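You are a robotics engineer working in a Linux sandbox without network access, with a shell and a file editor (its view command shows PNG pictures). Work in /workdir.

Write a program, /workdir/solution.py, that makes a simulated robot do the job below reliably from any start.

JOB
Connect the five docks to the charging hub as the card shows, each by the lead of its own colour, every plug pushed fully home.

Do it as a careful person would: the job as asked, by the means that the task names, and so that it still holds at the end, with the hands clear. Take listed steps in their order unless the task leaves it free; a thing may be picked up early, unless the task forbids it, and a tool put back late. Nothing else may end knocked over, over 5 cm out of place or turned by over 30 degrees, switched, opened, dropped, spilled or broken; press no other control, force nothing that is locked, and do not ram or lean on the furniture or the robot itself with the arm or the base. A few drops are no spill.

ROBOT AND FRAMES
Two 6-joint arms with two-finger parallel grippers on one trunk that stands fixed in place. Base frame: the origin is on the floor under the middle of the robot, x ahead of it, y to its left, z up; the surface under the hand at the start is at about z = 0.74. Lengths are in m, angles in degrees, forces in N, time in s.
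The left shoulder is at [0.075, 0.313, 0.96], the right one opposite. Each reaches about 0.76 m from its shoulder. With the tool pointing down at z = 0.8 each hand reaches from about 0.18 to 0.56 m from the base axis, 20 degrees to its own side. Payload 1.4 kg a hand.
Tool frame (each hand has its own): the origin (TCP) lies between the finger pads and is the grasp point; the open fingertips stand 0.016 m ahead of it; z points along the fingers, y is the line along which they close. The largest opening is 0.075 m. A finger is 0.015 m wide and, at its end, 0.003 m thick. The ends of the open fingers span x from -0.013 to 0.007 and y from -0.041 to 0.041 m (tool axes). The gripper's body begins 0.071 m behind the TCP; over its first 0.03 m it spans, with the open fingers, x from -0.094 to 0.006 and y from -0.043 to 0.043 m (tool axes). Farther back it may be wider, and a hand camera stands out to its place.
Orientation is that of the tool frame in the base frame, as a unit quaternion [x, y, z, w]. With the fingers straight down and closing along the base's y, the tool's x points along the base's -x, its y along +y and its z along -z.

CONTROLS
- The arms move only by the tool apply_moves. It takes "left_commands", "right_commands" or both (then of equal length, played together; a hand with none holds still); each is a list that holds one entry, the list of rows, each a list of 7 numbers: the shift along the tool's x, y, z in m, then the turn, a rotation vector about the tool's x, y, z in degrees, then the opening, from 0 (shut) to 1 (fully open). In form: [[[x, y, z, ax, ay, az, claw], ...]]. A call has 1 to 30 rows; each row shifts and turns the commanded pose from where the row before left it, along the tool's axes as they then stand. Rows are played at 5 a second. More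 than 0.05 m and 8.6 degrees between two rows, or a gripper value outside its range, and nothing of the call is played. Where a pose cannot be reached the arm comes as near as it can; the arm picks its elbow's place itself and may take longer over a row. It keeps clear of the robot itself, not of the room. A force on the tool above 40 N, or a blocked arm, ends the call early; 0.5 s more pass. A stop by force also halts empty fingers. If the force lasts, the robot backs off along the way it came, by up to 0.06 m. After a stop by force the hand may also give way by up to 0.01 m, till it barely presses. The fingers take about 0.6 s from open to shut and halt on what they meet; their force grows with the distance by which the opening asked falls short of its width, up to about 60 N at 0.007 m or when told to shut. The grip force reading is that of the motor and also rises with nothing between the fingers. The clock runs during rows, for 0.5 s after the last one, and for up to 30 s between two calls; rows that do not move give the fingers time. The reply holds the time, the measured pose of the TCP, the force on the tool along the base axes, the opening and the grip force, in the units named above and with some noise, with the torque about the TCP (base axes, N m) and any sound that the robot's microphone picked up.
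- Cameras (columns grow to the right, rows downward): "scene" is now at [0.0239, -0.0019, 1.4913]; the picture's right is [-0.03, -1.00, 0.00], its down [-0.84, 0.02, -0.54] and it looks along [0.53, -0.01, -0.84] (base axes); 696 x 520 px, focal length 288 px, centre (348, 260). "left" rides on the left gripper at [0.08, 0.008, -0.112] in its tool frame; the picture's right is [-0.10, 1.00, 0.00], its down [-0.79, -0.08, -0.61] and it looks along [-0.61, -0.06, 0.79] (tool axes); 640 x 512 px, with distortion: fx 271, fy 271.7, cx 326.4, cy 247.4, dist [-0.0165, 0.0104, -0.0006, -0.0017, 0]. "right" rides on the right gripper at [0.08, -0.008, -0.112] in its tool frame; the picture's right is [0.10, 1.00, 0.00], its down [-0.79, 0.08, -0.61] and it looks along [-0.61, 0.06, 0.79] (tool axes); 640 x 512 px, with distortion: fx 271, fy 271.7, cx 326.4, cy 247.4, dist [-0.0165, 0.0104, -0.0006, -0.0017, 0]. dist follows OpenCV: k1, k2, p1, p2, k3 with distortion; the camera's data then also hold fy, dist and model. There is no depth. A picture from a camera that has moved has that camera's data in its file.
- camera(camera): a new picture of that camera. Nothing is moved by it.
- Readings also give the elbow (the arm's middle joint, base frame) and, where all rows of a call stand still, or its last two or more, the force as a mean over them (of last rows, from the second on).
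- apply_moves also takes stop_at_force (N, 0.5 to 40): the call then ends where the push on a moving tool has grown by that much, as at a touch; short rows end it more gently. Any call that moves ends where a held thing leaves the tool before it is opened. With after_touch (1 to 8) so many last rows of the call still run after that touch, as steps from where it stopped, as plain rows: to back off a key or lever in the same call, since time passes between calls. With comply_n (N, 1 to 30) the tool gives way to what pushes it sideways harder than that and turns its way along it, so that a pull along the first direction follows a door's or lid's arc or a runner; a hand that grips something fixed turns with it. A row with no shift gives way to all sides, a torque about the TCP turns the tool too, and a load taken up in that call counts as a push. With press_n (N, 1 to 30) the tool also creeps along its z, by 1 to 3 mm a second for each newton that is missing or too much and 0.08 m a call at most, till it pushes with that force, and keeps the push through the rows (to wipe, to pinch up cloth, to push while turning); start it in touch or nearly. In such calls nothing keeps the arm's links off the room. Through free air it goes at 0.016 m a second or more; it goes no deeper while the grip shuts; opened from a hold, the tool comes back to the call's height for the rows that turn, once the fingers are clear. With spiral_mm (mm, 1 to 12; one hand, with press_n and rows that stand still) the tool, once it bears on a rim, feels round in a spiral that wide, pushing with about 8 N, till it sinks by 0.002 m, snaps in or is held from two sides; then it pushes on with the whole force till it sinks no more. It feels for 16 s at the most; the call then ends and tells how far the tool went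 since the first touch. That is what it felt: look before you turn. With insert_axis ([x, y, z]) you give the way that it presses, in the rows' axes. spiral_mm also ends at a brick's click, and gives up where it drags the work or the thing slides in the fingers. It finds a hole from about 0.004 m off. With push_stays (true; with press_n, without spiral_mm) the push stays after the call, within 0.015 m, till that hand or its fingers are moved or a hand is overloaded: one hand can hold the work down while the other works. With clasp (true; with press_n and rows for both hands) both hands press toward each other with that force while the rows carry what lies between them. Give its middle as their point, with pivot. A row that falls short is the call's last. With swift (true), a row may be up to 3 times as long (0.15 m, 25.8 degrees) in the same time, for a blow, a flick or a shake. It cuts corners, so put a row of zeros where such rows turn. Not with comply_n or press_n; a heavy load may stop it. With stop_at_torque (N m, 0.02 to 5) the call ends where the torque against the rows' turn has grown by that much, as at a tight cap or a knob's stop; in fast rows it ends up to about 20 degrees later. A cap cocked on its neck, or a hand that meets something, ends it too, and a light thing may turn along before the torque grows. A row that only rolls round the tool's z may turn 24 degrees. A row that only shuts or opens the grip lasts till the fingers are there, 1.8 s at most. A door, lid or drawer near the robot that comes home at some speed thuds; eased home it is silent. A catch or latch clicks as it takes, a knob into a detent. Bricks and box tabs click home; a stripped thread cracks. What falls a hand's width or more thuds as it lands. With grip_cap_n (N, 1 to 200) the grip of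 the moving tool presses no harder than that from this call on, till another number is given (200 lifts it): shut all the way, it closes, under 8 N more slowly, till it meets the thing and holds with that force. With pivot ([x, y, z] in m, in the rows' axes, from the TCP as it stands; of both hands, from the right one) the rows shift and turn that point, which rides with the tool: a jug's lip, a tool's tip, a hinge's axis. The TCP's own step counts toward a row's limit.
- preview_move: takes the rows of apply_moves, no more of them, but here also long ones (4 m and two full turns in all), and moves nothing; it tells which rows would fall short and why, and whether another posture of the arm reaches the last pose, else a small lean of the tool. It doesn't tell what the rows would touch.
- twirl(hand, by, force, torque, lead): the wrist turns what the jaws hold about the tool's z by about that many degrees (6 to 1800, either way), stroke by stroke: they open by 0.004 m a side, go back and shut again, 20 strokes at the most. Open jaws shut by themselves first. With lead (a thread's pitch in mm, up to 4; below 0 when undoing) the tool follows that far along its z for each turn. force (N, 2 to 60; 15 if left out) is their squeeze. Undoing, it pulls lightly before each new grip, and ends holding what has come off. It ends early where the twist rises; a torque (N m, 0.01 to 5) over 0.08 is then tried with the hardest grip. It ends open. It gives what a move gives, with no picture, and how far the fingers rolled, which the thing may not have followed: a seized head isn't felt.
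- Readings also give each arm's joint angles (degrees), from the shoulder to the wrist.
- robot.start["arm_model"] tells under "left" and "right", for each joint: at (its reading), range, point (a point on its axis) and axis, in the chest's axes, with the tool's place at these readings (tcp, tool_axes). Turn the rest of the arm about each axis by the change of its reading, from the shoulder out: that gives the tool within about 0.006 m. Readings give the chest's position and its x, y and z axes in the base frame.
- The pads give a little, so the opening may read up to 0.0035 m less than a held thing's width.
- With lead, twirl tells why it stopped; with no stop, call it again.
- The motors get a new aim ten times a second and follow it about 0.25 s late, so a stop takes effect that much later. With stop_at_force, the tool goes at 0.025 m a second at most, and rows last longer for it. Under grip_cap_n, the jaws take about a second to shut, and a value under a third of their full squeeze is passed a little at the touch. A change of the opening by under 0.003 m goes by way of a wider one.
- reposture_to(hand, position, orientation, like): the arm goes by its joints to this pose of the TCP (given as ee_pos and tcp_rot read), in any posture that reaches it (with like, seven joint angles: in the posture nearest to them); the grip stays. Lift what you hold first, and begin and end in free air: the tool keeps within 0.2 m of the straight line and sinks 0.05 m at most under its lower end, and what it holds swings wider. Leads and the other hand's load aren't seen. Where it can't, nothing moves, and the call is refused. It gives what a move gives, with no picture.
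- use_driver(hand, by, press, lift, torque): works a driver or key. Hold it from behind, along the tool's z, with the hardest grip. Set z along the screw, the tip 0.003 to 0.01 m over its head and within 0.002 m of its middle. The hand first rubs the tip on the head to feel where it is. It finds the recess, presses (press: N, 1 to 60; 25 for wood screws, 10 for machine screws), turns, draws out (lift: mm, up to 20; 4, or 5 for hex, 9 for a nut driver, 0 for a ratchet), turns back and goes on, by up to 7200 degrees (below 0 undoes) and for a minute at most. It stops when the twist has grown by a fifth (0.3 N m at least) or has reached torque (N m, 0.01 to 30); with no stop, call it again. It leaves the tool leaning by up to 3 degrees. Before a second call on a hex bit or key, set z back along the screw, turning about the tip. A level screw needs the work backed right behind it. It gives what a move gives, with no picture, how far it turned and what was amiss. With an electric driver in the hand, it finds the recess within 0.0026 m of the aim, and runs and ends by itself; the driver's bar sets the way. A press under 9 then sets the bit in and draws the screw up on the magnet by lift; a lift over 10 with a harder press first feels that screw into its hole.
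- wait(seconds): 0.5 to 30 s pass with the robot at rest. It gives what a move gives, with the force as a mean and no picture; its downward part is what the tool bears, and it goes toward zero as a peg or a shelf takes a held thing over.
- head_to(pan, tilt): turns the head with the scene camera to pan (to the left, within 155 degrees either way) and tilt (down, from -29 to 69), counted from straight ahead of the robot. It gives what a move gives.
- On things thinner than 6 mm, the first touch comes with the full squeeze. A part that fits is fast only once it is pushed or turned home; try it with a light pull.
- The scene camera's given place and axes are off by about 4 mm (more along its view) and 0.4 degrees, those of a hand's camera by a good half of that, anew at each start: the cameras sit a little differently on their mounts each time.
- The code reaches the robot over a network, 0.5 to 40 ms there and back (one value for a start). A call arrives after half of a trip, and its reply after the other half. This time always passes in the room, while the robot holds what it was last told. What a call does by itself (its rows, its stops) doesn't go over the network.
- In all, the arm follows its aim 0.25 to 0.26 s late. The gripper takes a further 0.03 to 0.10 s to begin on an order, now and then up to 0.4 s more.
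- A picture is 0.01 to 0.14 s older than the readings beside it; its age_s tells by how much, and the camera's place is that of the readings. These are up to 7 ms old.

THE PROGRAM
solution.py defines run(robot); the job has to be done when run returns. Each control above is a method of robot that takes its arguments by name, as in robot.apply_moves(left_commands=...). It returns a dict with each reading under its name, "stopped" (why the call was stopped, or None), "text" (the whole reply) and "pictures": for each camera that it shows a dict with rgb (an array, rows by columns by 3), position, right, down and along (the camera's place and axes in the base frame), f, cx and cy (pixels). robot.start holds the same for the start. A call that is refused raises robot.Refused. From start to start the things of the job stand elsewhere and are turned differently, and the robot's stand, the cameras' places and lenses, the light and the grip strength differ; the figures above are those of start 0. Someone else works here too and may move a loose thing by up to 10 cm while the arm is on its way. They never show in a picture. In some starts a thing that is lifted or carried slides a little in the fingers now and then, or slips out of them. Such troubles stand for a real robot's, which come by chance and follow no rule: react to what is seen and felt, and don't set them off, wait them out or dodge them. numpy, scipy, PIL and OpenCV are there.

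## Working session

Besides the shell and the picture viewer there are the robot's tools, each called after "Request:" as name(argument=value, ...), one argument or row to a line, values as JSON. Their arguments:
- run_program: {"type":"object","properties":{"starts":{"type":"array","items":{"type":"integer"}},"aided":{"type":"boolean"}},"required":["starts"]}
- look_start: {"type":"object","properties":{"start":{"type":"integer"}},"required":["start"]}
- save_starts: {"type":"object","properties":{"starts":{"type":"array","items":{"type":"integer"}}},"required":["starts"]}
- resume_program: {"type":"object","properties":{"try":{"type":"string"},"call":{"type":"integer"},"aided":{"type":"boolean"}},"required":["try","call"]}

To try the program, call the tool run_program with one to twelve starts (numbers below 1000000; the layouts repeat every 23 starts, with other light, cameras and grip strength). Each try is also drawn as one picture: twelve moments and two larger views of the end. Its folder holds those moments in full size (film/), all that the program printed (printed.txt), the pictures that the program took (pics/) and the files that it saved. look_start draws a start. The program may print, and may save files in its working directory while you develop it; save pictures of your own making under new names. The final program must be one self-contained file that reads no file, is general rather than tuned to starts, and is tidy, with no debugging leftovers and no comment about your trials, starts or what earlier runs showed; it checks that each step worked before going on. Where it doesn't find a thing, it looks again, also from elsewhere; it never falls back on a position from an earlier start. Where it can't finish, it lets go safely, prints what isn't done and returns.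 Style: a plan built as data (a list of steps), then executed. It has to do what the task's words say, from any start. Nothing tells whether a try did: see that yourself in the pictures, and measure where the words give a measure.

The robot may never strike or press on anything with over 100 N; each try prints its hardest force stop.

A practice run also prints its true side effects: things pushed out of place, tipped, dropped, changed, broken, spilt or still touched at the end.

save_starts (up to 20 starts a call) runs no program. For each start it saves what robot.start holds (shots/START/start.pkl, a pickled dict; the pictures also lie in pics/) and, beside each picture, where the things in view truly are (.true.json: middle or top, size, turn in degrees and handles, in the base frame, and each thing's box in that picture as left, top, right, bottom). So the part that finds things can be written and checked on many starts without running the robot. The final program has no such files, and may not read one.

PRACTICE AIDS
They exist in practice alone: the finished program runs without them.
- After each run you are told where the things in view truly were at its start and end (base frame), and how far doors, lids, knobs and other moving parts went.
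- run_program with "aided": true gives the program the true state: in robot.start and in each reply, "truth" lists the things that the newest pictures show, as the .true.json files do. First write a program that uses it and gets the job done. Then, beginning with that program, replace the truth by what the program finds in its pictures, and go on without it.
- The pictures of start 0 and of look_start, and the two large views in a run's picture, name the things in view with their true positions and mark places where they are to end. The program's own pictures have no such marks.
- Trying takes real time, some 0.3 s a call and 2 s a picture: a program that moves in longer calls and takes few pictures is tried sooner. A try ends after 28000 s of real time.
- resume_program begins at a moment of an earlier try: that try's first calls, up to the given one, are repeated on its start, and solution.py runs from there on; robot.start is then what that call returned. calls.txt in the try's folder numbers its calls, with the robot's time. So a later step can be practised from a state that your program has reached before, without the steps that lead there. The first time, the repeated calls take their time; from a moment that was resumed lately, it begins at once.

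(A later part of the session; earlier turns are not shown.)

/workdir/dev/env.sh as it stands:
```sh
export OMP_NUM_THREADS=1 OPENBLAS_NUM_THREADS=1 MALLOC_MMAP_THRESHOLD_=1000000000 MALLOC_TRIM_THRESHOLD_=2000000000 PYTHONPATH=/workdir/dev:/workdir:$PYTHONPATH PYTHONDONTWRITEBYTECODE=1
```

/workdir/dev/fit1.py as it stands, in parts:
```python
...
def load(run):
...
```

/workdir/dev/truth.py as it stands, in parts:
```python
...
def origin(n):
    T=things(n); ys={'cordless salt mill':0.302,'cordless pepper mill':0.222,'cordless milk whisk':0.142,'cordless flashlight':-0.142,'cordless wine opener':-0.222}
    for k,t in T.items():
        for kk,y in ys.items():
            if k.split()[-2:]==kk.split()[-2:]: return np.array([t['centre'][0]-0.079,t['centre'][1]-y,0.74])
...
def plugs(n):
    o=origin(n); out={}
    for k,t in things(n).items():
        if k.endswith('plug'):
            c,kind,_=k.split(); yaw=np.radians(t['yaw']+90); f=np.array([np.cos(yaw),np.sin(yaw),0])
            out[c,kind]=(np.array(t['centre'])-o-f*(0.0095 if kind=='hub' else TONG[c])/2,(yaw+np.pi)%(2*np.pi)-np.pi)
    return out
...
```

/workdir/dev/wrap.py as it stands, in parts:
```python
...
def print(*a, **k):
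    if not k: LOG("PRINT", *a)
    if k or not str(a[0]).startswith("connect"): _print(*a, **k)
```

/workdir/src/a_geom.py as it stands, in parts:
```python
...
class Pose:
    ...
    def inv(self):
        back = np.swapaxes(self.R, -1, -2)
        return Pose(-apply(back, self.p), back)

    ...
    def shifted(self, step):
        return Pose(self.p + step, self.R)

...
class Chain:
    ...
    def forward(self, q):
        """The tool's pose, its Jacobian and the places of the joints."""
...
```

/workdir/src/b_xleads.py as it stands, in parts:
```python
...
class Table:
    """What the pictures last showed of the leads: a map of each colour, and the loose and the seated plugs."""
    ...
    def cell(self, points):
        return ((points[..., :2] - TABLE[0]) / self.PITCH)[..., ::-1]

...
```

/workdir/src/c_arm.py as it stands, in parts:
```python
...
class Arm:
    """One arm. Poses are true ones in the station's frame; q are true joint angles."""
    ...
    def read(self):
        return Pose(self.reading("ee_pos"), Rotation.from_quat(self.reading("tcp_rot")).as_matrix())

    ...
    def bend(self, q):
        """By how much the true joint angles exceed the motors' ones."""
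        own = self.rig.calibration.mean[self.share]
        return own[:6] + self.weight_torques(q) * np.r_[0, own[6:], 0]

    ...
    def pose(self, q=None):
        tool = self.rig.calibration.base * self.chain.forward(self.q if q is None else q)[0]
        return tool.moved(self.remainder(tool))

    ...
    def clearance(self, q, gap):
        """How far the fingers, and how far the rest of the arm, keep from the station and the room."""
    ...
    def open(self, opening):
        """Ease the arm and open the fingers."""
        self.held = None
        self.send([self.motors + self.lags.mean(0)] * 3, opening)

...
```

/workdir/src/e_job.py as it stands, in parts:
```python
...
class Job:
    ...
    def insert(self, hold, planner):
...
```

```bash
cd /workdir; . dev/env.sh; cat > dev/dry.py <<'E'
# kinematic stand-in: perfect motion, truth instead of pictures
from lib import *
import truth, sys, time, traceback
def dry(n,verbose=False):
    G={}; exec(''.join(open(f).read() for f in sorted(glob.glob('/workdir/src/*.py'))),G); g=type('g',(),G)
    Pose,rot,about,Rotation=G['Pose'],G['rot'],G['about'],G['Rotation']
    log=[]
    def LOG(*a):
        if verbose: print('[%.0f]'%F.clock,*a)
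        if a[0]=='HOLD': log.append(a[1][0]+a[2][0]+':'+a[3][0]+a[4][0].upper()+a[5][5:])
    G['LOG']=LOG; G['print']=lambda *a:(log.append('<<'+' '.join(a)+'>>'),verbose and print(*a))
    o=truth.origin(n); P=truth.plugs(n)
    for c in G['COLOURS']:
        s=1 if c in('blue','red','yellow') else -1
        if (c,'hub') not in P: P[c,'hub']=((P[c,'dock'][0]-[0.085,0,0],P[c,'dock'][1]) if (c,'dock') in P else (np.array([0.15,0.38*s,0.006]),-1.57*s))
        if (c,'dock') not in P: P[c,'dock']=(P[c,'hub'][0]+[0.085,0,0],P[c,'hub'][1])
    W={k:Pose([*p[:2],0.0058],about(2,y)) for k,(p,y) in P.items()}
    class Fake:
        class Refused(Exception): pass
        def __init__(s):
            s.start=pickle.load(open(f'/workdir/shots/{n}/start.pkl','rb')); s.state=dict(s.start); s.clock=0; s.hold=None; s.rows=0; s.calls=0; s.pinch=None
            s.ch={k:G['Chain'](s.start['arm_model'][k],Pose(s.start['chest position'],np.array(s.start['chest axes']).T)) for k in('left','right')}
        def apply_moves(s,**kw):
            st=s.state=dict(s.state); st['stopped']=None; st['text']=''
            for k in('left','right'):
                if k+'_commands' not in kw: continue
                arm=job.rig.arms[k]
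                for r in kw[k+'_commands'][0]:
                    assert np.linalg.norm(r[:3])<=0.05 and np.linalg.norm(r[3:6])<=8.6
                s.clock+=0.5+0.2*len(kw[k+'_commands'][0]); s.calls+=1
                T=getattr(arm,'want',None); 
                if T is None: T=arm.aim
                st[k+'_ee_pos']=list(T.p); st[k+'_tcp_rot']=list(Rotation.from_matrix(T.R).as_quat())
                job.rig.state=st; gap=r[6]*0.075
                if job.table:
                    tool=arm.pose()
                    if gap<0.001 and s.hold is None and tool.p[2]<0.05:
                        for key,w in W.items():
                            if np.linalg.norm(w.p-tool([0,0,0.012]))<0.015: s.hold=(k,key,tool.inv()*w)
                        if s.hold is None and gap>0: 
                            if s.pinch is None: s.pinch=tool.p
                            gap=0.002
                    if s.hold and s.hold[0]==k:
                        key=s.hold[1]; W[key]=tool*s.hold[2]
                        if gap>0.001:
                            s.hold=None
                            if W[key].p[2]<0.015: W[key]=Pose([*W[key].p[:2],0.0058],about(2,W[key].yaw))
                        else:
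                            gap=G['PLUG_SIZE'][key[1]][1]-0.0005
                            if abs(W[key].p[0]+0.0137)<0.002 and W[key].p[2]>0.02: st['text']='heard: snap'
                    if s.pinch is not None and gap>0.003:
                        key=(s.colour,'dock' if (s.colour,'hub') in job.table.seated else 'hub'); W[key]=W[key].shifted((tool.p-s.pinch)*[1,1,0]); s.pinch=None
                st[k+'_finger_gap']=gap
            return st
        def head_to(s,**kw): return dict(s.state,text='',stopped=None)
        def camera(s,camera): return dict(pictures=s.start['pictures'],text='',stopped=None)
    F=Fake(); Arm,Job,Table=G['Arm'],G['Job'],G['Table']
    fol=Arm.follow
    def follow(self,path,opening=None,torques=0.0,free=True):
        self.want=self.chain.forward(path[-1]-self.bend(path[-1]))[0]
        if np.ndim(torques):
            over=np.maximum(self.chain.limits[:,0]-(path+torques/G['STIFFNESS']),path+torques/G['STIFFNESS']-self.chain.limits[:,1]).max()
            if over>0: log.append('(lim %.2f)'%over)
        if job.table:
            f,b=self.clearance(path,self.gap)
            if b.min()<0.004 or (f.min()<0 and not self.held and self.pose(path[0]).p[0]>0): log.append('(room %.0f %.0f)'%(f.min()*1000,b.min()*1000))
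        return fol(self,path,opening,torques,free)
    Arm.follow=follow
    class V: fixed=True
    def look(self): F.clock+=0.8; v=V(); v.camera=self.pose()*self.mount; return v
    Arm.look=look; G['fit_fingertips']=lambda v,m:m; G['station_marks']=lambda *a:np.zeros((0,7))
    Job.check_hold=lambda self,arm:arm.look()
    def take_in(self,view,colours):
        F.clock+=0.5
        for c in colours:
            F.colour=c if len(colours)==1 else getattr(F,'colour',c)
            self.plugs[c]=[G['Plug'](c,k,W[c,k],0.9) for k in('hub','dock') if (c,k) not in self.seated]
            self.cables[c]*=0
            a,b=W[c,'hub'],W[c,'dock']; pts=[a([-0.03,0,0]),b([-0.03,0,0])]
            if (c,'hub') in self.seated and b.p[0]>0: pts.insert(1,np.array([-0.03,0.36 if b.p[1]>0 else -0.28,0]))
            elif (c,'hub') not in self.seated: pts=[a([-0.02,0,0]),a([-0.12,0,0]),b([-0.12,0,0]),b([-0.02,0,0])]
            cv2.polylines(self.cables[c],[np.round(self.cell(np.array(pts))).astype(np.int32)],False,1,1)
            self.cables[c][:]=np.minimum(cv2.GaussianBlur(self.cables[c],(0,0),0.7)*1.8,1)
    Table.take_in=take_in; Table.show=lambda s,o=None:''
    class Card(G['Card']):
        def __init__(s): s.place=np.array([0.28,0.03,0])
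        def ports(s): return {'blue': 2, 'red': 1, 'yellow': 4, 'green': 5, 'orange': 3}
    def find_scene(self):
        self.rig.calibration=G['Calibration'](Pose(o)); self.rig.table=self.table=Table(Card())
    Job.find_scene=find_scene
    init=Job.__init__
    def ini(self,r):
        nonlocal job; job=self; init(self,r)
    job=None; Job.__init__=ini
    t=time.process_time()
    try: G['run'](F)
    except Exception: log.append(traceback.format_exc())
    return f"{n} y{o[1]:+.2f} t{F.clock:.0f}+{time.process_time()-t:.0f} c{F.calls} "+' '.join(log)
if __name__=='__main__':
    if len(sys.argv)>1: print(dry(int(sys.argv[1]),True))
    else:
        from multiprocessing import Pool
        for s in Pool(4).imap(dry,range(23)): print(s[:900])
E
nproc; time python dev/dry.py 7 | tail -60 | cut -c1-200
```

```text
1
[7302]    down [ 0.068   0.0223 -0.0106]
[7304] took gap 13.1 [-0.0633 -0.0103 -5.0353] height -4.0 plug z 5.8
[7312] front [-0.0642 -0.0192 -0.0433]
[7314]    push 7 [ 1.9 -0.  -0. ] tongue 6.5
[7320] front [-0.0646 -0.0194 -0.0435]
[7322]    push 7 [ 1.9 -0.  -0. ] tongue 6.5
[7328] front [-0.0638 -0.0191 -0.0431]
[7330]    push 7 [ 1.9 -0.  -0. ] tongue 6.5
[7336] front [-0.0642 -0.0196 -0.0433]
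[7338]    push 7 [ 1.9 -0.  -0. ] tongue 6.5
[7344] front [-0.0643 -0.0189 -0.0433]
[7346]    push 7 [ 1.9 -0.  -0. ] tongue 6.5
connect orange dock: it did not go into its socket
[7358] seen 5 
[7361] hover shift  [-0.0667 -0.0173 -0.0155]
[7361] HOLD orange dock shift right cost 3.5 [-0.0988 -0.1406  0.018 ] tilt 10 heading -10 [array([-0.0786, -0.15  ,  0.019 ])]
[7363]    down [ 0.0719 -0.0317  0.0074]
[7365] took gap 13.1 [-0.0759 -0.0197 -5.0207] height -4.0 plug z 5.8
[7375] hover insert  [-0.0628 -0.0218 -0.0307]
[7375] HOLD orange dock insert right cost 2.8 [-0.0815 -0.1458  0.0184] tilt 30 heading -20 []
[7377]    down [ 0.0661 -0.0463  0.0006]
[7379] took gap 13.1 [-0.071  -0.0246 -5.0342] height -4.0 plug z 5.8
[7387] front [-0.0706 -0.0189 -0.0384]
[7389]    push 7 [ 1.9 -0.  -0. ] tongue 6.5
[7395] front [-0.071  -0.019  -0.0387]
[7397]    push 7 [ 1.9 -0.  -0. ] tongue 6.5
[7403] front [-0.0701 -0.0188 -0.0381]
[7405]    push 7 [ 1.9 -0.  -0. ] tongue 6.5
[7411] front [-0.0705 -0.0192 -0.0384]
[7413]    push 7 [ 1.9 -0.  -0. ] tongue 6.5
[7419] front [-0.0706 -0.0186 -0.0384]
[7421]    push 7 [ 1.9 -0.  -0. ] tongue 6.5
connect orange dock: it did not go into its socket
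[7433] seen 5 
[7437] hover shift  [-0.0652 -0.018  -0.0056]
[7437] HOLD orange dock shift right cost 3.2 [-0.096 -0.144  0.017] tilt 0 heading 20 [array([-0.0755, -0.1023,  0.018 ])]
[7438]    down [0.0753 0.006  0.011 ]
[7440] took gap 13.1 [-0.0748 -0.0207 -5.0123] height -4.0 plug z 5.8
[7451] hover insert  [-0.0633 -0.0229 -0.0352]
[7451] HOLD orange dock insert right cost 0.3 [-0.0813 -0.1047  0.0184] tilt 30 heading 23 []
[7453]    down [ 0.0834  0.0033 -0.004 ]
[7455] took gap 13.1 [-0.0715 -0.0259 -5.0388] height -4.0 plug z 5.8
[7463] front [-0.0706 -0.0189 -0.0384]
[7465]    push 7 [ 1.9 -0.  -0. ] tongue 6.5
[7471] front [-0.071  -0.019  -0.0387]
[7473]    push 7 [ 1.9 -0.  -0. ] tongue 6.5
[7479] front [-0.0701 -0.0188 -0.0381]
[7481]    push 7 [ 1.9 -0.  -0. ] tongue 6.5
[7487] front [-0.0705 -0.0192 -0.0384]
[7489]    push 7 [ 1.9 -0.  -0. ] tongue 6.5
[7495] front [-0.0706 -0.0186 -0.0383]
[7497]    push 7 [ 1.9 -0.  -0. ] tongue 6.5
connect orange dock: it did not go into its socket
[7509] seen 5 
[7512] hover shift  [-0.0657 -0.0157 -0.0059]
[7512] HOLD orange dock shift right cost 3.5 [-0.0963 -0.142   0.017 ] tilt 0 heading -0 [array([-0.076, -0.075,  0.018])]
[7514]    down [ 0.0734 -0.0175  0.0112]
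[7516] took gap 13.1 [-0.0755 -0.018  -5.0125] height -4.0 plug z 5.8
Not connected: the blue hub plug, the blue dock plug, the red hub plug, the red dock plug, the yellow hub plug, the yellow dock plug, the orange hub plug, the orange dock plug, the green hub plug, the
7 y-0.07 t7529+156 c3238 yh:iL0.1 <<connect yellow hub: it did not go into its socket>> yh:iR0.0 <<connect yellow hub: it did not go into its socket>> yh:iR1.3 <<connect yellow hub: it did not go into
real	2m41.555s
user	2m35.875s
sys	0m1.992s
```

```bash
cd /workdir; . dev/env.sh; python - <<'E'
s=open('dev/dry.py').read()
s=s.replace("        if np.ndim(torques):\n","        if np.ndim(torques):\n            self.want=self.want.shifted([0.001,0,0])\n")
s=s.replace("s.calls+=1\n","s.calls+=1; assert s.clock<1000\n")
s=s.replace("""        from multiprocessing import Pool
        for s in Pool(4).imap(dry,range(23)): print(s[:900])""","        for n in range(23): print(dry(n)[:700],flush=True)")
open('dev/dry.py','w').write(s)
E
time python dev/dry.py 7 | tail -75 | grep -v "down\|front\|took" | cut -c1-200; timeout 500 python dev/dry.py
```

```text
[197] hover drag  [-0.0659 -0.0028 -0.0173]
[197] HOLD red dock drag left cost 4.1 [0.1147 0.3936 0.0183] tilt 15 heading 15 [array([0.0527, 0.4394, 0.0383]), array([-0.1333,  0.4508,  0.0223])]
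[201] pinched gap 2.0 [-0.0806 -0.0034 -8.0419]
[206] dragged gap 2.0
[212] seen 0 
connect red dock: no grip on it was found
[215] seen 0 
connect red dock: no grip on it was found
[217] seen 0 
connect red dock: no grip on it was found
[219] seen 0 
connect red dock: no grip on it was found
[222] seen 0 
connect red dock: no grip on it was found
[231] hover insert  [-0.0538  0.0109 -0.0088]
[231] HOLD green hub insert right cost 1.7 [-0.1343 -0.2609  0.0185] tilt 25 heading 94 []
[247]    push 7 [ 2.9 -0.  -0.1] tongue 9.5
[250]    push 16.0 [10.4 -0.  -0.1] tongue 9.5
[250] SEATED green hub
[257] seen 3 
[263] hover insert  [-0.0615  0.0066 -0.0099]
[263] HOLD green dock insert right cost 2.0 [-0.057  -0.228   0.0184] tilt 30 heading 94 []
[278]    push 7 [ 2.9 -0.  -0.1] tongue 10.5
[281]    push 16.0 [11.4 -0.  -0.1] tongue 10.5
[281] SEATED green dock
[290] hover insert  [-0.0607  0.0207 -0.009 ]
[290] HOLD orange hub insert right cost 0.9 [-0.0196 -0.3392  0.0185] tilt 25 heading 85 []
[307]    push 7 [ 2.9 -0.  -0.1] tongue 9.5
[310]    push 16.0 [10.4 -0.  -0.1] tongue 9.5
[310] SEATED orange hub
[319] seen 4 
[324] hover insert  [-0.0554  0.0163 -0.0061]
[324] HOLD orange dock insert right cost 1.2 [ 0.0642 -0.3334  0.0184] tilt 30 heading 85 []
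[342]    push 7 [ 2.9 -0.  -0.1] tongue 6.5
[345]    push 16.0 [ 7.4 -0.  -0.1] tongue 6.5
[345] SEATED orange dock
[365] seen 0 
connect red dock: no grip on it was found
[368] seen 0 
connect red dock: no grip on it was found
[370] seen 0 
connect red dock: no grip on it was found
[372] seen 0 
connect red dock: no grip on it was found
[375] seen 0 
connect red dock: no grip on it was found
[377] seen 0 
connect red dock: no grip on it was found
[380] seen 0 
connect red dock: no grip on it was found
[382] seen 0 
connect red dock: no grip on it was found
[384] seen 0 
connect red dock: no grip on it was found
[387] seen 0 
connect red dock: no grip on it was found
[389] seen 0 
connect red dock: no grip on it was found
[392] seen 0 
connect red dock: no grip on it was found
Not connected: the red dock plug
7 y-0.07 t395+13 c145 yh:iL0.1 yd:iL0.3 bh:iL0.0 bd:iL0.3 rh:iL0.8 rd:dL4.1 <<connect red dock: no grip on it was found>> <<connect red dock: no grip on it was found>> <<connect red dock: no grip on i
0 y-0.02 t455+22 c169 yh:iL0.0 yd:iL0.3 bh:iL0.2 bd:iL2.5 rh:dL4.5 <<connect red hub: no grip on it was found>> <<connect red hub: no grip on it was found>> <<connect red hub: no grip on it was found>> <<connect red hub: no grip on it was found>> <<connect red hub: no grip on it was found>> rd:dL4.5 rd:iL0.3 gh:iR1.9 gd:iR2.0 oh:iR0.8 od:dR4.0 <<connect orange dock: no grip on it was found>> <<connect orange dock: no grip on it was found>> <<connect orange dock: no grip on it was found>> <<connect orange dock: no grip on it was found>> <<connect orange dock: no grip on it was found>> <<connect red hub: no grip on it was found>> <<connect red hub: no grip on it was found>> <<connect red hub: 
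1 y-0.07 t434+24 c162 yh:iL0.1 yd:iL0.3 bh:iL0.0 bd:iL1.4 rh:iL1.4 rd:dL3.7 <<connect red dock: no grip on it was found>> <<connect red dock: no grip on it was found>> <<connect red dock: no grip on it was found>> <<connect red dock: no grip on it was found>> <<connect red dock: no grip on it was found>> gh:iR1.4 gd:iR1.5 oh:iR1.2 od:dR3.9 <<connect orange dock: no grip on it was found>> <<connect orange dock: no grip on it was found>> <<connect orange dock: no grip on it was found>> <<connect orange dock: no grip on it was found>> <<connect orange dock: no grip on it was found>> <<connect red dock: no grip on it was found>> <<connect red dock: no grip on it was found>> <<connect red dock: n
2 y-0.12 t521+16 c198 yh:sL3.0 yh:iR0.0 yd:iL0.3 bh:iL0.5 bd:iL1.4 rh:dL4.4 <<connect red hub: no grip on it was found>> <<connect red hub: no grip on it was found>> <<connect red hub: no grip on it was found>> <<connect red hub: no grip on it was found>> <<connect red hub: no grip on it was found>> rd:dL4.7 rd:iL0.3 gh:iR2.5 gd:iR2.4 oh:dR3.7 oh:sR2.9 oh:iR0.0 od:dR4.0 od:sR4.6 od:iR0.3 <<connect red hub: no grip on it was found>> <<connect red hub: no grip on it was found>> <<connect red hub: no grip on it was found>> <<connect red hub: no grip on it was found>> <<connect red hub: no grip on it was found>> <<connect red hub: no grip on it was found>> <<connect red hub: no grip on it was fo
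3 y-0.07 t414+12 c153 yh:iL0.1 yd:iL0.3 bh:iL1.1 bd:iL1.4 rh:dL4.0 <<connect red hub: no grip on it was found>> <<connect red hub: no grip on it was found>> <<connect red hub: no grip on it was found>> <<connect red hub: no grip on it was found>> <<connect red hub: no grip on it was found>> rd:dL4.3 rd:iL2.3 gh:iR0.0 gd:iR0.4 oh:iR0.2 od:iR1.5 <<connect red hub: no grip on it was found>> <<connect red hub: no grip on it was found>> <<connect red hub: no grip on it was found>> <<connect red hub: no grip on it was found>> <<connect red hub: no grip on it was found>> <<connect red hub: no grip on it was found>> <<connect red hub: no grip on it was found>> <<connect red hub: no grip on it was fo
4 y-0.07 t444+21 c168 bh:iL0.0 bd:iL0.3 yh:iL0.1 yd:iL0.5 rh:dL4.4 <<connect red hub: no grip on it was found>> <<connect red hub: no grip on it was found>> <<connect red hub: no grip on it was found>> <<connect red hub: no grip on it was found>> <<connect red hub: no grip on it was found>> rd:dL4.5 rd:iL0.3 gh:iR1.6 gd:iR1.7 oh:iR0.1 od:dR3.8 <<connect orange dock: no grip on it was found>> <<connect orange dock: no grip on it was found>> <<connect orange dock: no grip on it was found>> <<connect orange dock: no grip on it was found>> <<connect orange dock: no grip on it was found>> <<connect red hub: no grip on it was found>> <<connect red hub: no grip on it was found>> <<connect red hub: 
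5 y-0.07 t424+13 c157 yh:iL0.1 yd:iL0.6 bh:iL1.4 bd:iL1.8 rh:iL2.5 rd:dL4.0 <<connect red dock: no grip on it was found>> <<connect red dock: no grip on it was found>> <<connect red dock: no grip on it was found>> <<connect red dock: no grip on it was found>> <<connect red dock: no grip on it was found>> gh:sR2.9 gh:iR0.0 gd:iR2.9 oh:iR0.1 od:iR2.2 <<connect red dock: no grip on it was found>> <<connect red dock: no grip on it was found>> <<connect red dock: no grip on it was found>> <<connect red dock: no grip on it was found>> <<connect red dock: no grip on it was found>> <<connect red dock: no grip on it was found>> <<connect red dock: no grip on it was found>> <<connect red dock: no grip
6 y-0.07 t393+11 c145 yh:iL0.1 yd:iL0.3 bh:iL0.0 bd:iL0.5 rh:iL0.7 rd:dL3.7 <<connect red dock: no grip on it was found>> <<connect red dock: no grip on it was found>> <<connect red dock: no grip on it was found>> <<connect red dock: no grip on it was found>> <<connect red dock: no grip on it was found>> gh:iR0.0 gd:iR0.9 oh:iR0.0 od:iR0.3 <<connect red dock: no grip on it was found>> <<connect red dock: no grip on it was found>> <<connect red dock: no grip on it was found>> <<connect red dock: no grip on it was found>> <<connect red dock: no grip on it was found>> <<connect red dock: no grip on it was found>> <<connect red dock: no grip on it was found>> <<connect red dock: no grip on it wa
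7 y-0.07 t395+11 c145 yh:iL0.1 yd:iL0.3 bh:iL0.0 bd:iL0.3 rh:iL0.8 rd:dL4.1 <<connect red dock: no grip on it was found>> <<connect red dock: no grip on it was found>> <<connect red dock: no grip on it was found>> <<connect red dock: no grip on it was found>> <<connect red dock: no grip on it was found>> gh:iR1.7 gd:iR2.0 oh:iR0.9 od:iR1.2 <<connect red dock: no grip on it was found>> <<connect red dock: no grip on it was found>> <<connect red dock: no grip on it was found>> <<connect red dock: no grip on it was found>> <<connect red dock: no grip on it was found>> <<connect red dock: no grip on it was found>> <<connect red dock: no grip on it was found>> <<connect red dock: no grip on it wa
8 y-0.07 t452+17 c169 bh:iL0.0 bd:iL0.3 yh:iL0.1 yd:iL0.3 rh:iL2.7 rd:dL3.8 <<connect red dock: no grip on it was found>> <<connect red dock: no grip on it was found>> <<connect red dock: no grip on it was found>> <<connect red dock: no grip on it was found>> <<connect red dock: no grip on it was found>> gh:iR0.0 gd:iR0.4 oh:dR4.6 <<connect orange hub: no grip on it was found>> <<connect orange hub: no grip on it was found>> <<connect orange hub: no grip on it was found>> <<connect orange hub: no grip on it was found>> <<connect orange hub: no grip on it was found>> od:dR4.5 od:iR0.3 <<connect red dock: no grip on it was found>> <<connect red dock: no grip on it was found>> <<connect red doc
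9 y-0.12 t436+22 c162 yh:iL1.5 yd:iL0.4 bh:iL0.0 bd:iL0.5 rh:iL0.5 rd:dL3.7 <<connect red dock: no grip on it was found>> <<connect red dock: no grip on it was found>> <<connect red dock: no grip on it was found>> <<connect red dock: no grip on it was found>> <<connect red dock: no grip on it was found>> gh:iR0.0 gd:iR0.8 oh:iR1.5 od:dR3.7 <<connect orange dock: no grip on it was found>> <<connect orange dock: no grip on it was found>> <<connect orange dock: no grip on it was found>> <<connect orange dock: no grip on it was found>> <<connect orange dock: no grip on it was found>> <<connect red dock: no grip on it was found>> <<connect red dock: no grip on it was found>> <<connect red dock: n
10 y-0.07 t487+18 c188 bh:iL0.0 bd:iL0.5 yh:iL0.1 yd:iL0.3 rh:dL4.4 <<connect red hub: no grip on it was found>> <<connect red hub: no grip on it was found>> <<connect red hub: no grip on it was found>> <<connect red hub: no grip on it was found>> <<connect red hub: no grip on it was found>> rd:dL4.4 rd:iL1.5 gh:sR2.9 gh:iR0.0 gd:sR3.6 gd:iR0.3 oh:iR2.0 od:dR4.1 <<connect orange dock: no grip on it was found>> <<connect orange dock: no grip on it was found>> <<connect orange dock: no grip on it was found>> <<connect orange dock: no grip on it was found>> <<connect orange dock: no grip on it was found>> <<connect red hub: no grip on it was found>> <<connect red hub: no grip on it was found>> 
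11 y-0.12 t687+26 c264 yh:iL0.8 yd:iL0.3 bh:iL0.0 bd:iL0.3 rh:iL1.2 rd:dL3.9 <<connect red dock: no grip on it was found>> <<connect red dock: no grip on it was found>> <<connect red dock: no grip on it was found>> <<connect red dock: no grip on it was found>> <<connect red dock: no grip on it was found>> gh:sR3.0 gh:iR0.0 gd:sR3.1 gd:iR0.5 oh:iR1.4 od:dR3.8 od:dR7.7 (room -13 -31) (room -11 -10) <<connect orange dock: the right arm finds no clear way to [ 0.04 -0.4   0.16]>> (room -22 -23) <<connect orange dock: the right arm finds no clear way to [ 0.04 -0.4   0.16]>> (room -26 -30) <<connect orange dock: the right arm finds no clear way to [ 0.04 -0.4   0.16]>> (room -21 -27) <<connect or
12 y-0.12 t396+10 c146 yh:iL0.8 yd:iL0.3 bh:iL0.0 bd:iL0.4 rh:iL0.0 rd:iL1.0 gh:iR0.0 gd:iR0.8 oh:iR1.1 od:dR3.8 <<connect orange dock: no grip on it was found>> <<connect orange dock: no grip on it was found>> <<connect orange dock: no grip on it was found>> <<connect orange dock: no grip on it was found>> <<connect orange dock: no grip on it was found>> <<connect orange dock: no grip on it was found>> <<connect orange dock: no grip on it was found>> <<connect orange dock: no grip on it was found>> <<connect orange dock: no grip on it was found>> <<connect orange dock: no grip on it was found>> <<connect orange dock: no grip on it was found>> <<connect orange dock: no grip on it was found>>
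13 y-0.07 t413+10 c153 bh:iL0.0 bd:iL0.7 yh:iL1.5 yd:iL1.7 rh:dL4.1 <<connect red hub: no grip on it was found>> <<connect red hub: no grip on it was found>> <<connect red hub: no grip on it was found>> <<connect red hub: no grip on it was found>> <<connect red hub: no grip on it was found>> rd:dL4.4 rd:iL2.4 gh:iR0.0 gd:iR0.3 oh:iR0.3 od:iR1.9 <<connect red hub: no grip on it was found>> <<connect red hub: no grip on it was found>> <<connect red hub: no grip on it was found>> <<connect red hub: no grip on it was found>> <<connect red hub: no grip on it was found>> <<connect red hub: no grip on it was found>> <<connect red hub: no grip on it was found>> <<connect red hub: no grip on it was f
14 y-0.07 t449+19 c169 bh:iL0.0 bd:iL0.3 yh:iL0.1 yd:iL0.6 rh:iL3.3 rd:dL4.4 <<connect red dock: no grip on it was found>> <<connect red dock: no grip on it was found>> <<connect red dock: no grip on it was found>> <<connect red dock: no grip on it was found>> <<connect red dock: no grip on it was found>> gh:iR0.0 gd:iR0.3 oh:dR4.4 <<connect orange hub: no grip on it was found>> <<connect orange hub: no grip on it was found>> <<connect orange hub: no grip on it was found>> <<connect orange hub: no grip on it was found>> <<connect orange hub: no grip on it was found>> od:dR4.4 od:iR1.4 <<connect red dock: no grip on it was found>> <<connect red dock: no grip on it was found>> <<connect red do
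15 y-0.02 t452+17 c168 yh:iL0.3 yd:iL0.8 bh:iL0.8 bd:iL1.2 rh:dL4.4 <<connect red hub: no grip on it was found>> <<connect red hub: no grip on it was found>> <<connect red hub: no grip on it was found>> <<connect red hub: no grip on it was found>> <<connect red hub: no grip on it was found>> rd:dL4.5 rd:iL1.9 gh:iR0.0 gd:iR1.0 oh:iR2.7 od:dR3.8 <<connect orange dock: no grip on it was found>> <<connect orange dock: no grip on it was found>> <<connect orange dock: no grip on it was found>> <<connect orange dock: no grip on it was found>> <<connect orange dock: no grip on it was found>> <<connect red hub: no grip on it was found>> <<connect red hub: no grip on it was found>> <<connect red hub:
16 y-0.07 t400+11 c147 yh:iL0.1 yd:iL0.9 bh:iL0.7 bd:iL1.4 rh:iL0.8 rd:dL3.7 <<connect red dock: no grip on it was found>> <<connect red dock: no grip on it was found>> <<connect red dock: no grip on it was found>> <<connect red dock: no grip on it was found>> <<connect red dock: no grip on it was found>> gh:iR0.0 gd:iR0.4 oh:iR0.4 od:iR2.5 <<connect red dock: no grip on it was found>> <<connect red dock: no grip on it was found>> <<connect red dock: no grip on it was found>> <<connect red dock: no grip on it was found>> <<connect red dock: no grip on it was found>> <<connect red dock: no grip on it was found>> <<connect red dock: no grip on it was found>> <<connect red dock: no grip on it w
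17 y-0.12 t413+8 c153 bh:iL0.0 bd:iL0.3 yh:iL2.0 yd:iL0.5 rh:dL4.0 <<connect red hub: no grip on it was found>> <<connect red hub: no grip on it was found>> <<connect red hub: no grip on it was found>> <<connect red hub: no grip on it was found>> <<connect red hub: no grip on it was found>> rd:dL4.3 rd:iL2.5 gh:iR1.4 gd:iR2.0 oh:iR0.3 od:iR2.0 <<connect red hub: no grip on it was found>> <<connect red hub: no grip on it was found>> <<connect red hub: no grip on it was found>> <<connect red hub: no grip on it was found>> <<connect red hub: no grip on it was found>> <<connect red hub: no grip on it was found>> <<connect red hub: no grip on it was found>> <<connect red hub: no grip on it was fo
18 y-0.17 t503+19 c189 yh:sL3.0 yh:iR0.0 yd:iL2.9 bh:iL0.6 bd:iL0.4 rh:iL1.6 rd:dL3.8 <<connect red dock: no grip on it was found>> <<connect red dock: no grip on it was found>> <<connect red dock: no grip on it was found>> <<connect red dock: no grip on it was found>> <<connect red dock: no grip on it was found>> gh:iR0.7 gd:iR1.4 oh:dR3.8 oh:sR3.0 oh:iR0.0 od:dR4.0 <<connect orange dock: no grip on it was found>> <<connect orange dock: no grip on it was found>> <<connect orange dock: no grip on it was found>> <<connect orange dock: no grip on it was found>> <<connect orange dock: no grip on it was found>> <<connect red dock: no grip on it was found>> <<connect red dock: no grip on it was f
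19 y-0.07 t411+8 c153 yh:iL1.5 yd:iL1.6 bh:iL1.4 bd:iL2.0 rh:dL4.2 <<connect red hub: no grip on it was found>> <<connect red hub: no grip on it was found>> <<connect red hub: no grip on it was found>> <<connect red hub: no grip on it was found>> <<connect red hub: no grip on it was found>> rd:dL4.4 rd:iL2.6 gh:iR0.0 gd:iR0.9 oh:iR0.0 od:iR2.6 <<connect red hub: no grip on it was found>> <<connect red hub: no grip on it was found>> <<connect red hub: no grip on it was found>> <<connect red hub: no grip on it was found>> <<connect red hub: no grip on it was found>> <<connect red hub: no grip on it was found>> <<connect red hub: no grip on it was found>> <<connect red hub: no grip on it was fo
20 y+0.03 t446+14 c168 yh:iL0.6 yd:iL1.0 bh:iL0.9 bd:iL1.3 rh:iL2.1 rd:dL3.8 <<connect red dock: no grip on it was found>> <<connect red dock: no grip on it was found>> <<connect red dock: no grip on it was found>> <<connect red dock: no grip on it was found>> <<connect red dock: no grip on it was found>> gh:iR0.0 gd:iR0.5 oh:dR4.4 <<connect orange hub: no grip on it was found>> <<connect orange hub: no grip on it was found>> <<connect orange hub: no grip on it was found>> <<connect orange hub: no grip on it was found>> <<connect orange hub: no grip on it was found>> od:dR4.7 od:iR1.1 <<connect red dock: no grip on it was found>> <<connect red dock: no grip on it was found>> <<connect red do
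21 y-0.07 t439+18 c162 yh:iL2.1 yd:iL2.0 bh:iL0.7 bd:iL1.4 rh:iL3.1 rd:dL3.8 <<connect red dock: no grip on it was found>> <<connect red dock: no grip on it was found>> <<connect red dock: no grip on it was found>> <<connect red dock: no grip on it was found>> <<connect red dock: no grip on it was found>> gh:iR1.7 gd:iR1.8 oh:iR1.8 od:dR4.2 <<connect orange dock: no grip on it was found>> <<connect orange dock: no grip on it was found>> <<connect orange dock: no grip on it was found>> <<connect orange dock: no grip on it was found>> <<connect orange dock: no grip on it was found>> <<connect red dock: no grip on it was found>> <<connect red dock: no grip on it was found>> <<connect red dock: 
22 y+0.03 t414+7 c152 yh:iL0.7 yd:iL1.1 bh:iL1.7 bd:iL2.0 rh:dL5.0 <<connect red hub: no grip on it was found>> <<connect red hub: no grip on it was found>> <<connect red hub: no grip on it was found>> <<connect red hub: no grip on it was found>> <<connect red hub: no grip on it was found>> rd:dL4.8 rd:iL0.7 gh:iR0.0 gd:iR1.1 oh:iR0.0 od:iR0.3 <<connect red hub: no grip on it was found>> <<connect red hub: no grip on it was found>> <<connect red hub: no grip on it was found>> <<connect red hub: no grip on it was found>> <<connect red hub: no grip on it was found>> <<connect red hub: no grip on it was found>> <<connect red hub: no grip on it was found>> <<connect red hub: no grip on it was fo
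real	0m14.110s
user	0m12.809s
sys	0m1.291s
```

```bash
cd /workdir; . dev/env.sh; sed -i "s/Table.show=lambda s,o=None:''/Table.show=lambda s,o=None:' '.join('%s%s(%.0f,%.0f,%.0f,a%.0f)'%(c[0],p.kind[0],*p.pose.p*1000,np.degrees(p.pose.yaw)) for c,ps in s.plugs.items() for p in ps if o in(None,c))/" dev/dry.py; python dev/dry.py 7 | grep -A8 "red dock drag" | cut -c1-200
```

```text
[197] HOLD red dock drag left cost 4.1 [0.1147 0.3936 0.0183] tilt 15 heading 15 [array([0.0527, 0.4394, 0.0383]), array([-0.1333,  0.4508,  0.0223])]
[199]    down [0.0815 0.0166 0.0151]
[201] pinched gap 2.0 [-0.0806 -0.0034 -8.0419]
[206] dragged gap 2.0
[212] seen 0 rd(-333,490,10,a-98) oh(-19,-328,6,a95) od(65,-321,6,a95) gh(-135,-249,6,a114) gd(-58,-216,6,a114)
connect red dock: no grip on it was found
[215] seen 0 rd(-333,490,10,a-98) oh(-19,-328,6,a95) od(65,-321,6,a95) gh(-135,-249,6,a114) gd(-58,-216,6,a114)
connect red dock: no grip on it was found
[217] seen 0 rd(-333,490,10,a-98) oh(-19,-328,6,a95) od(65,-321,6,a95) gh(-135,-249,6,a114) gd(-58,-216,6,a114)
```

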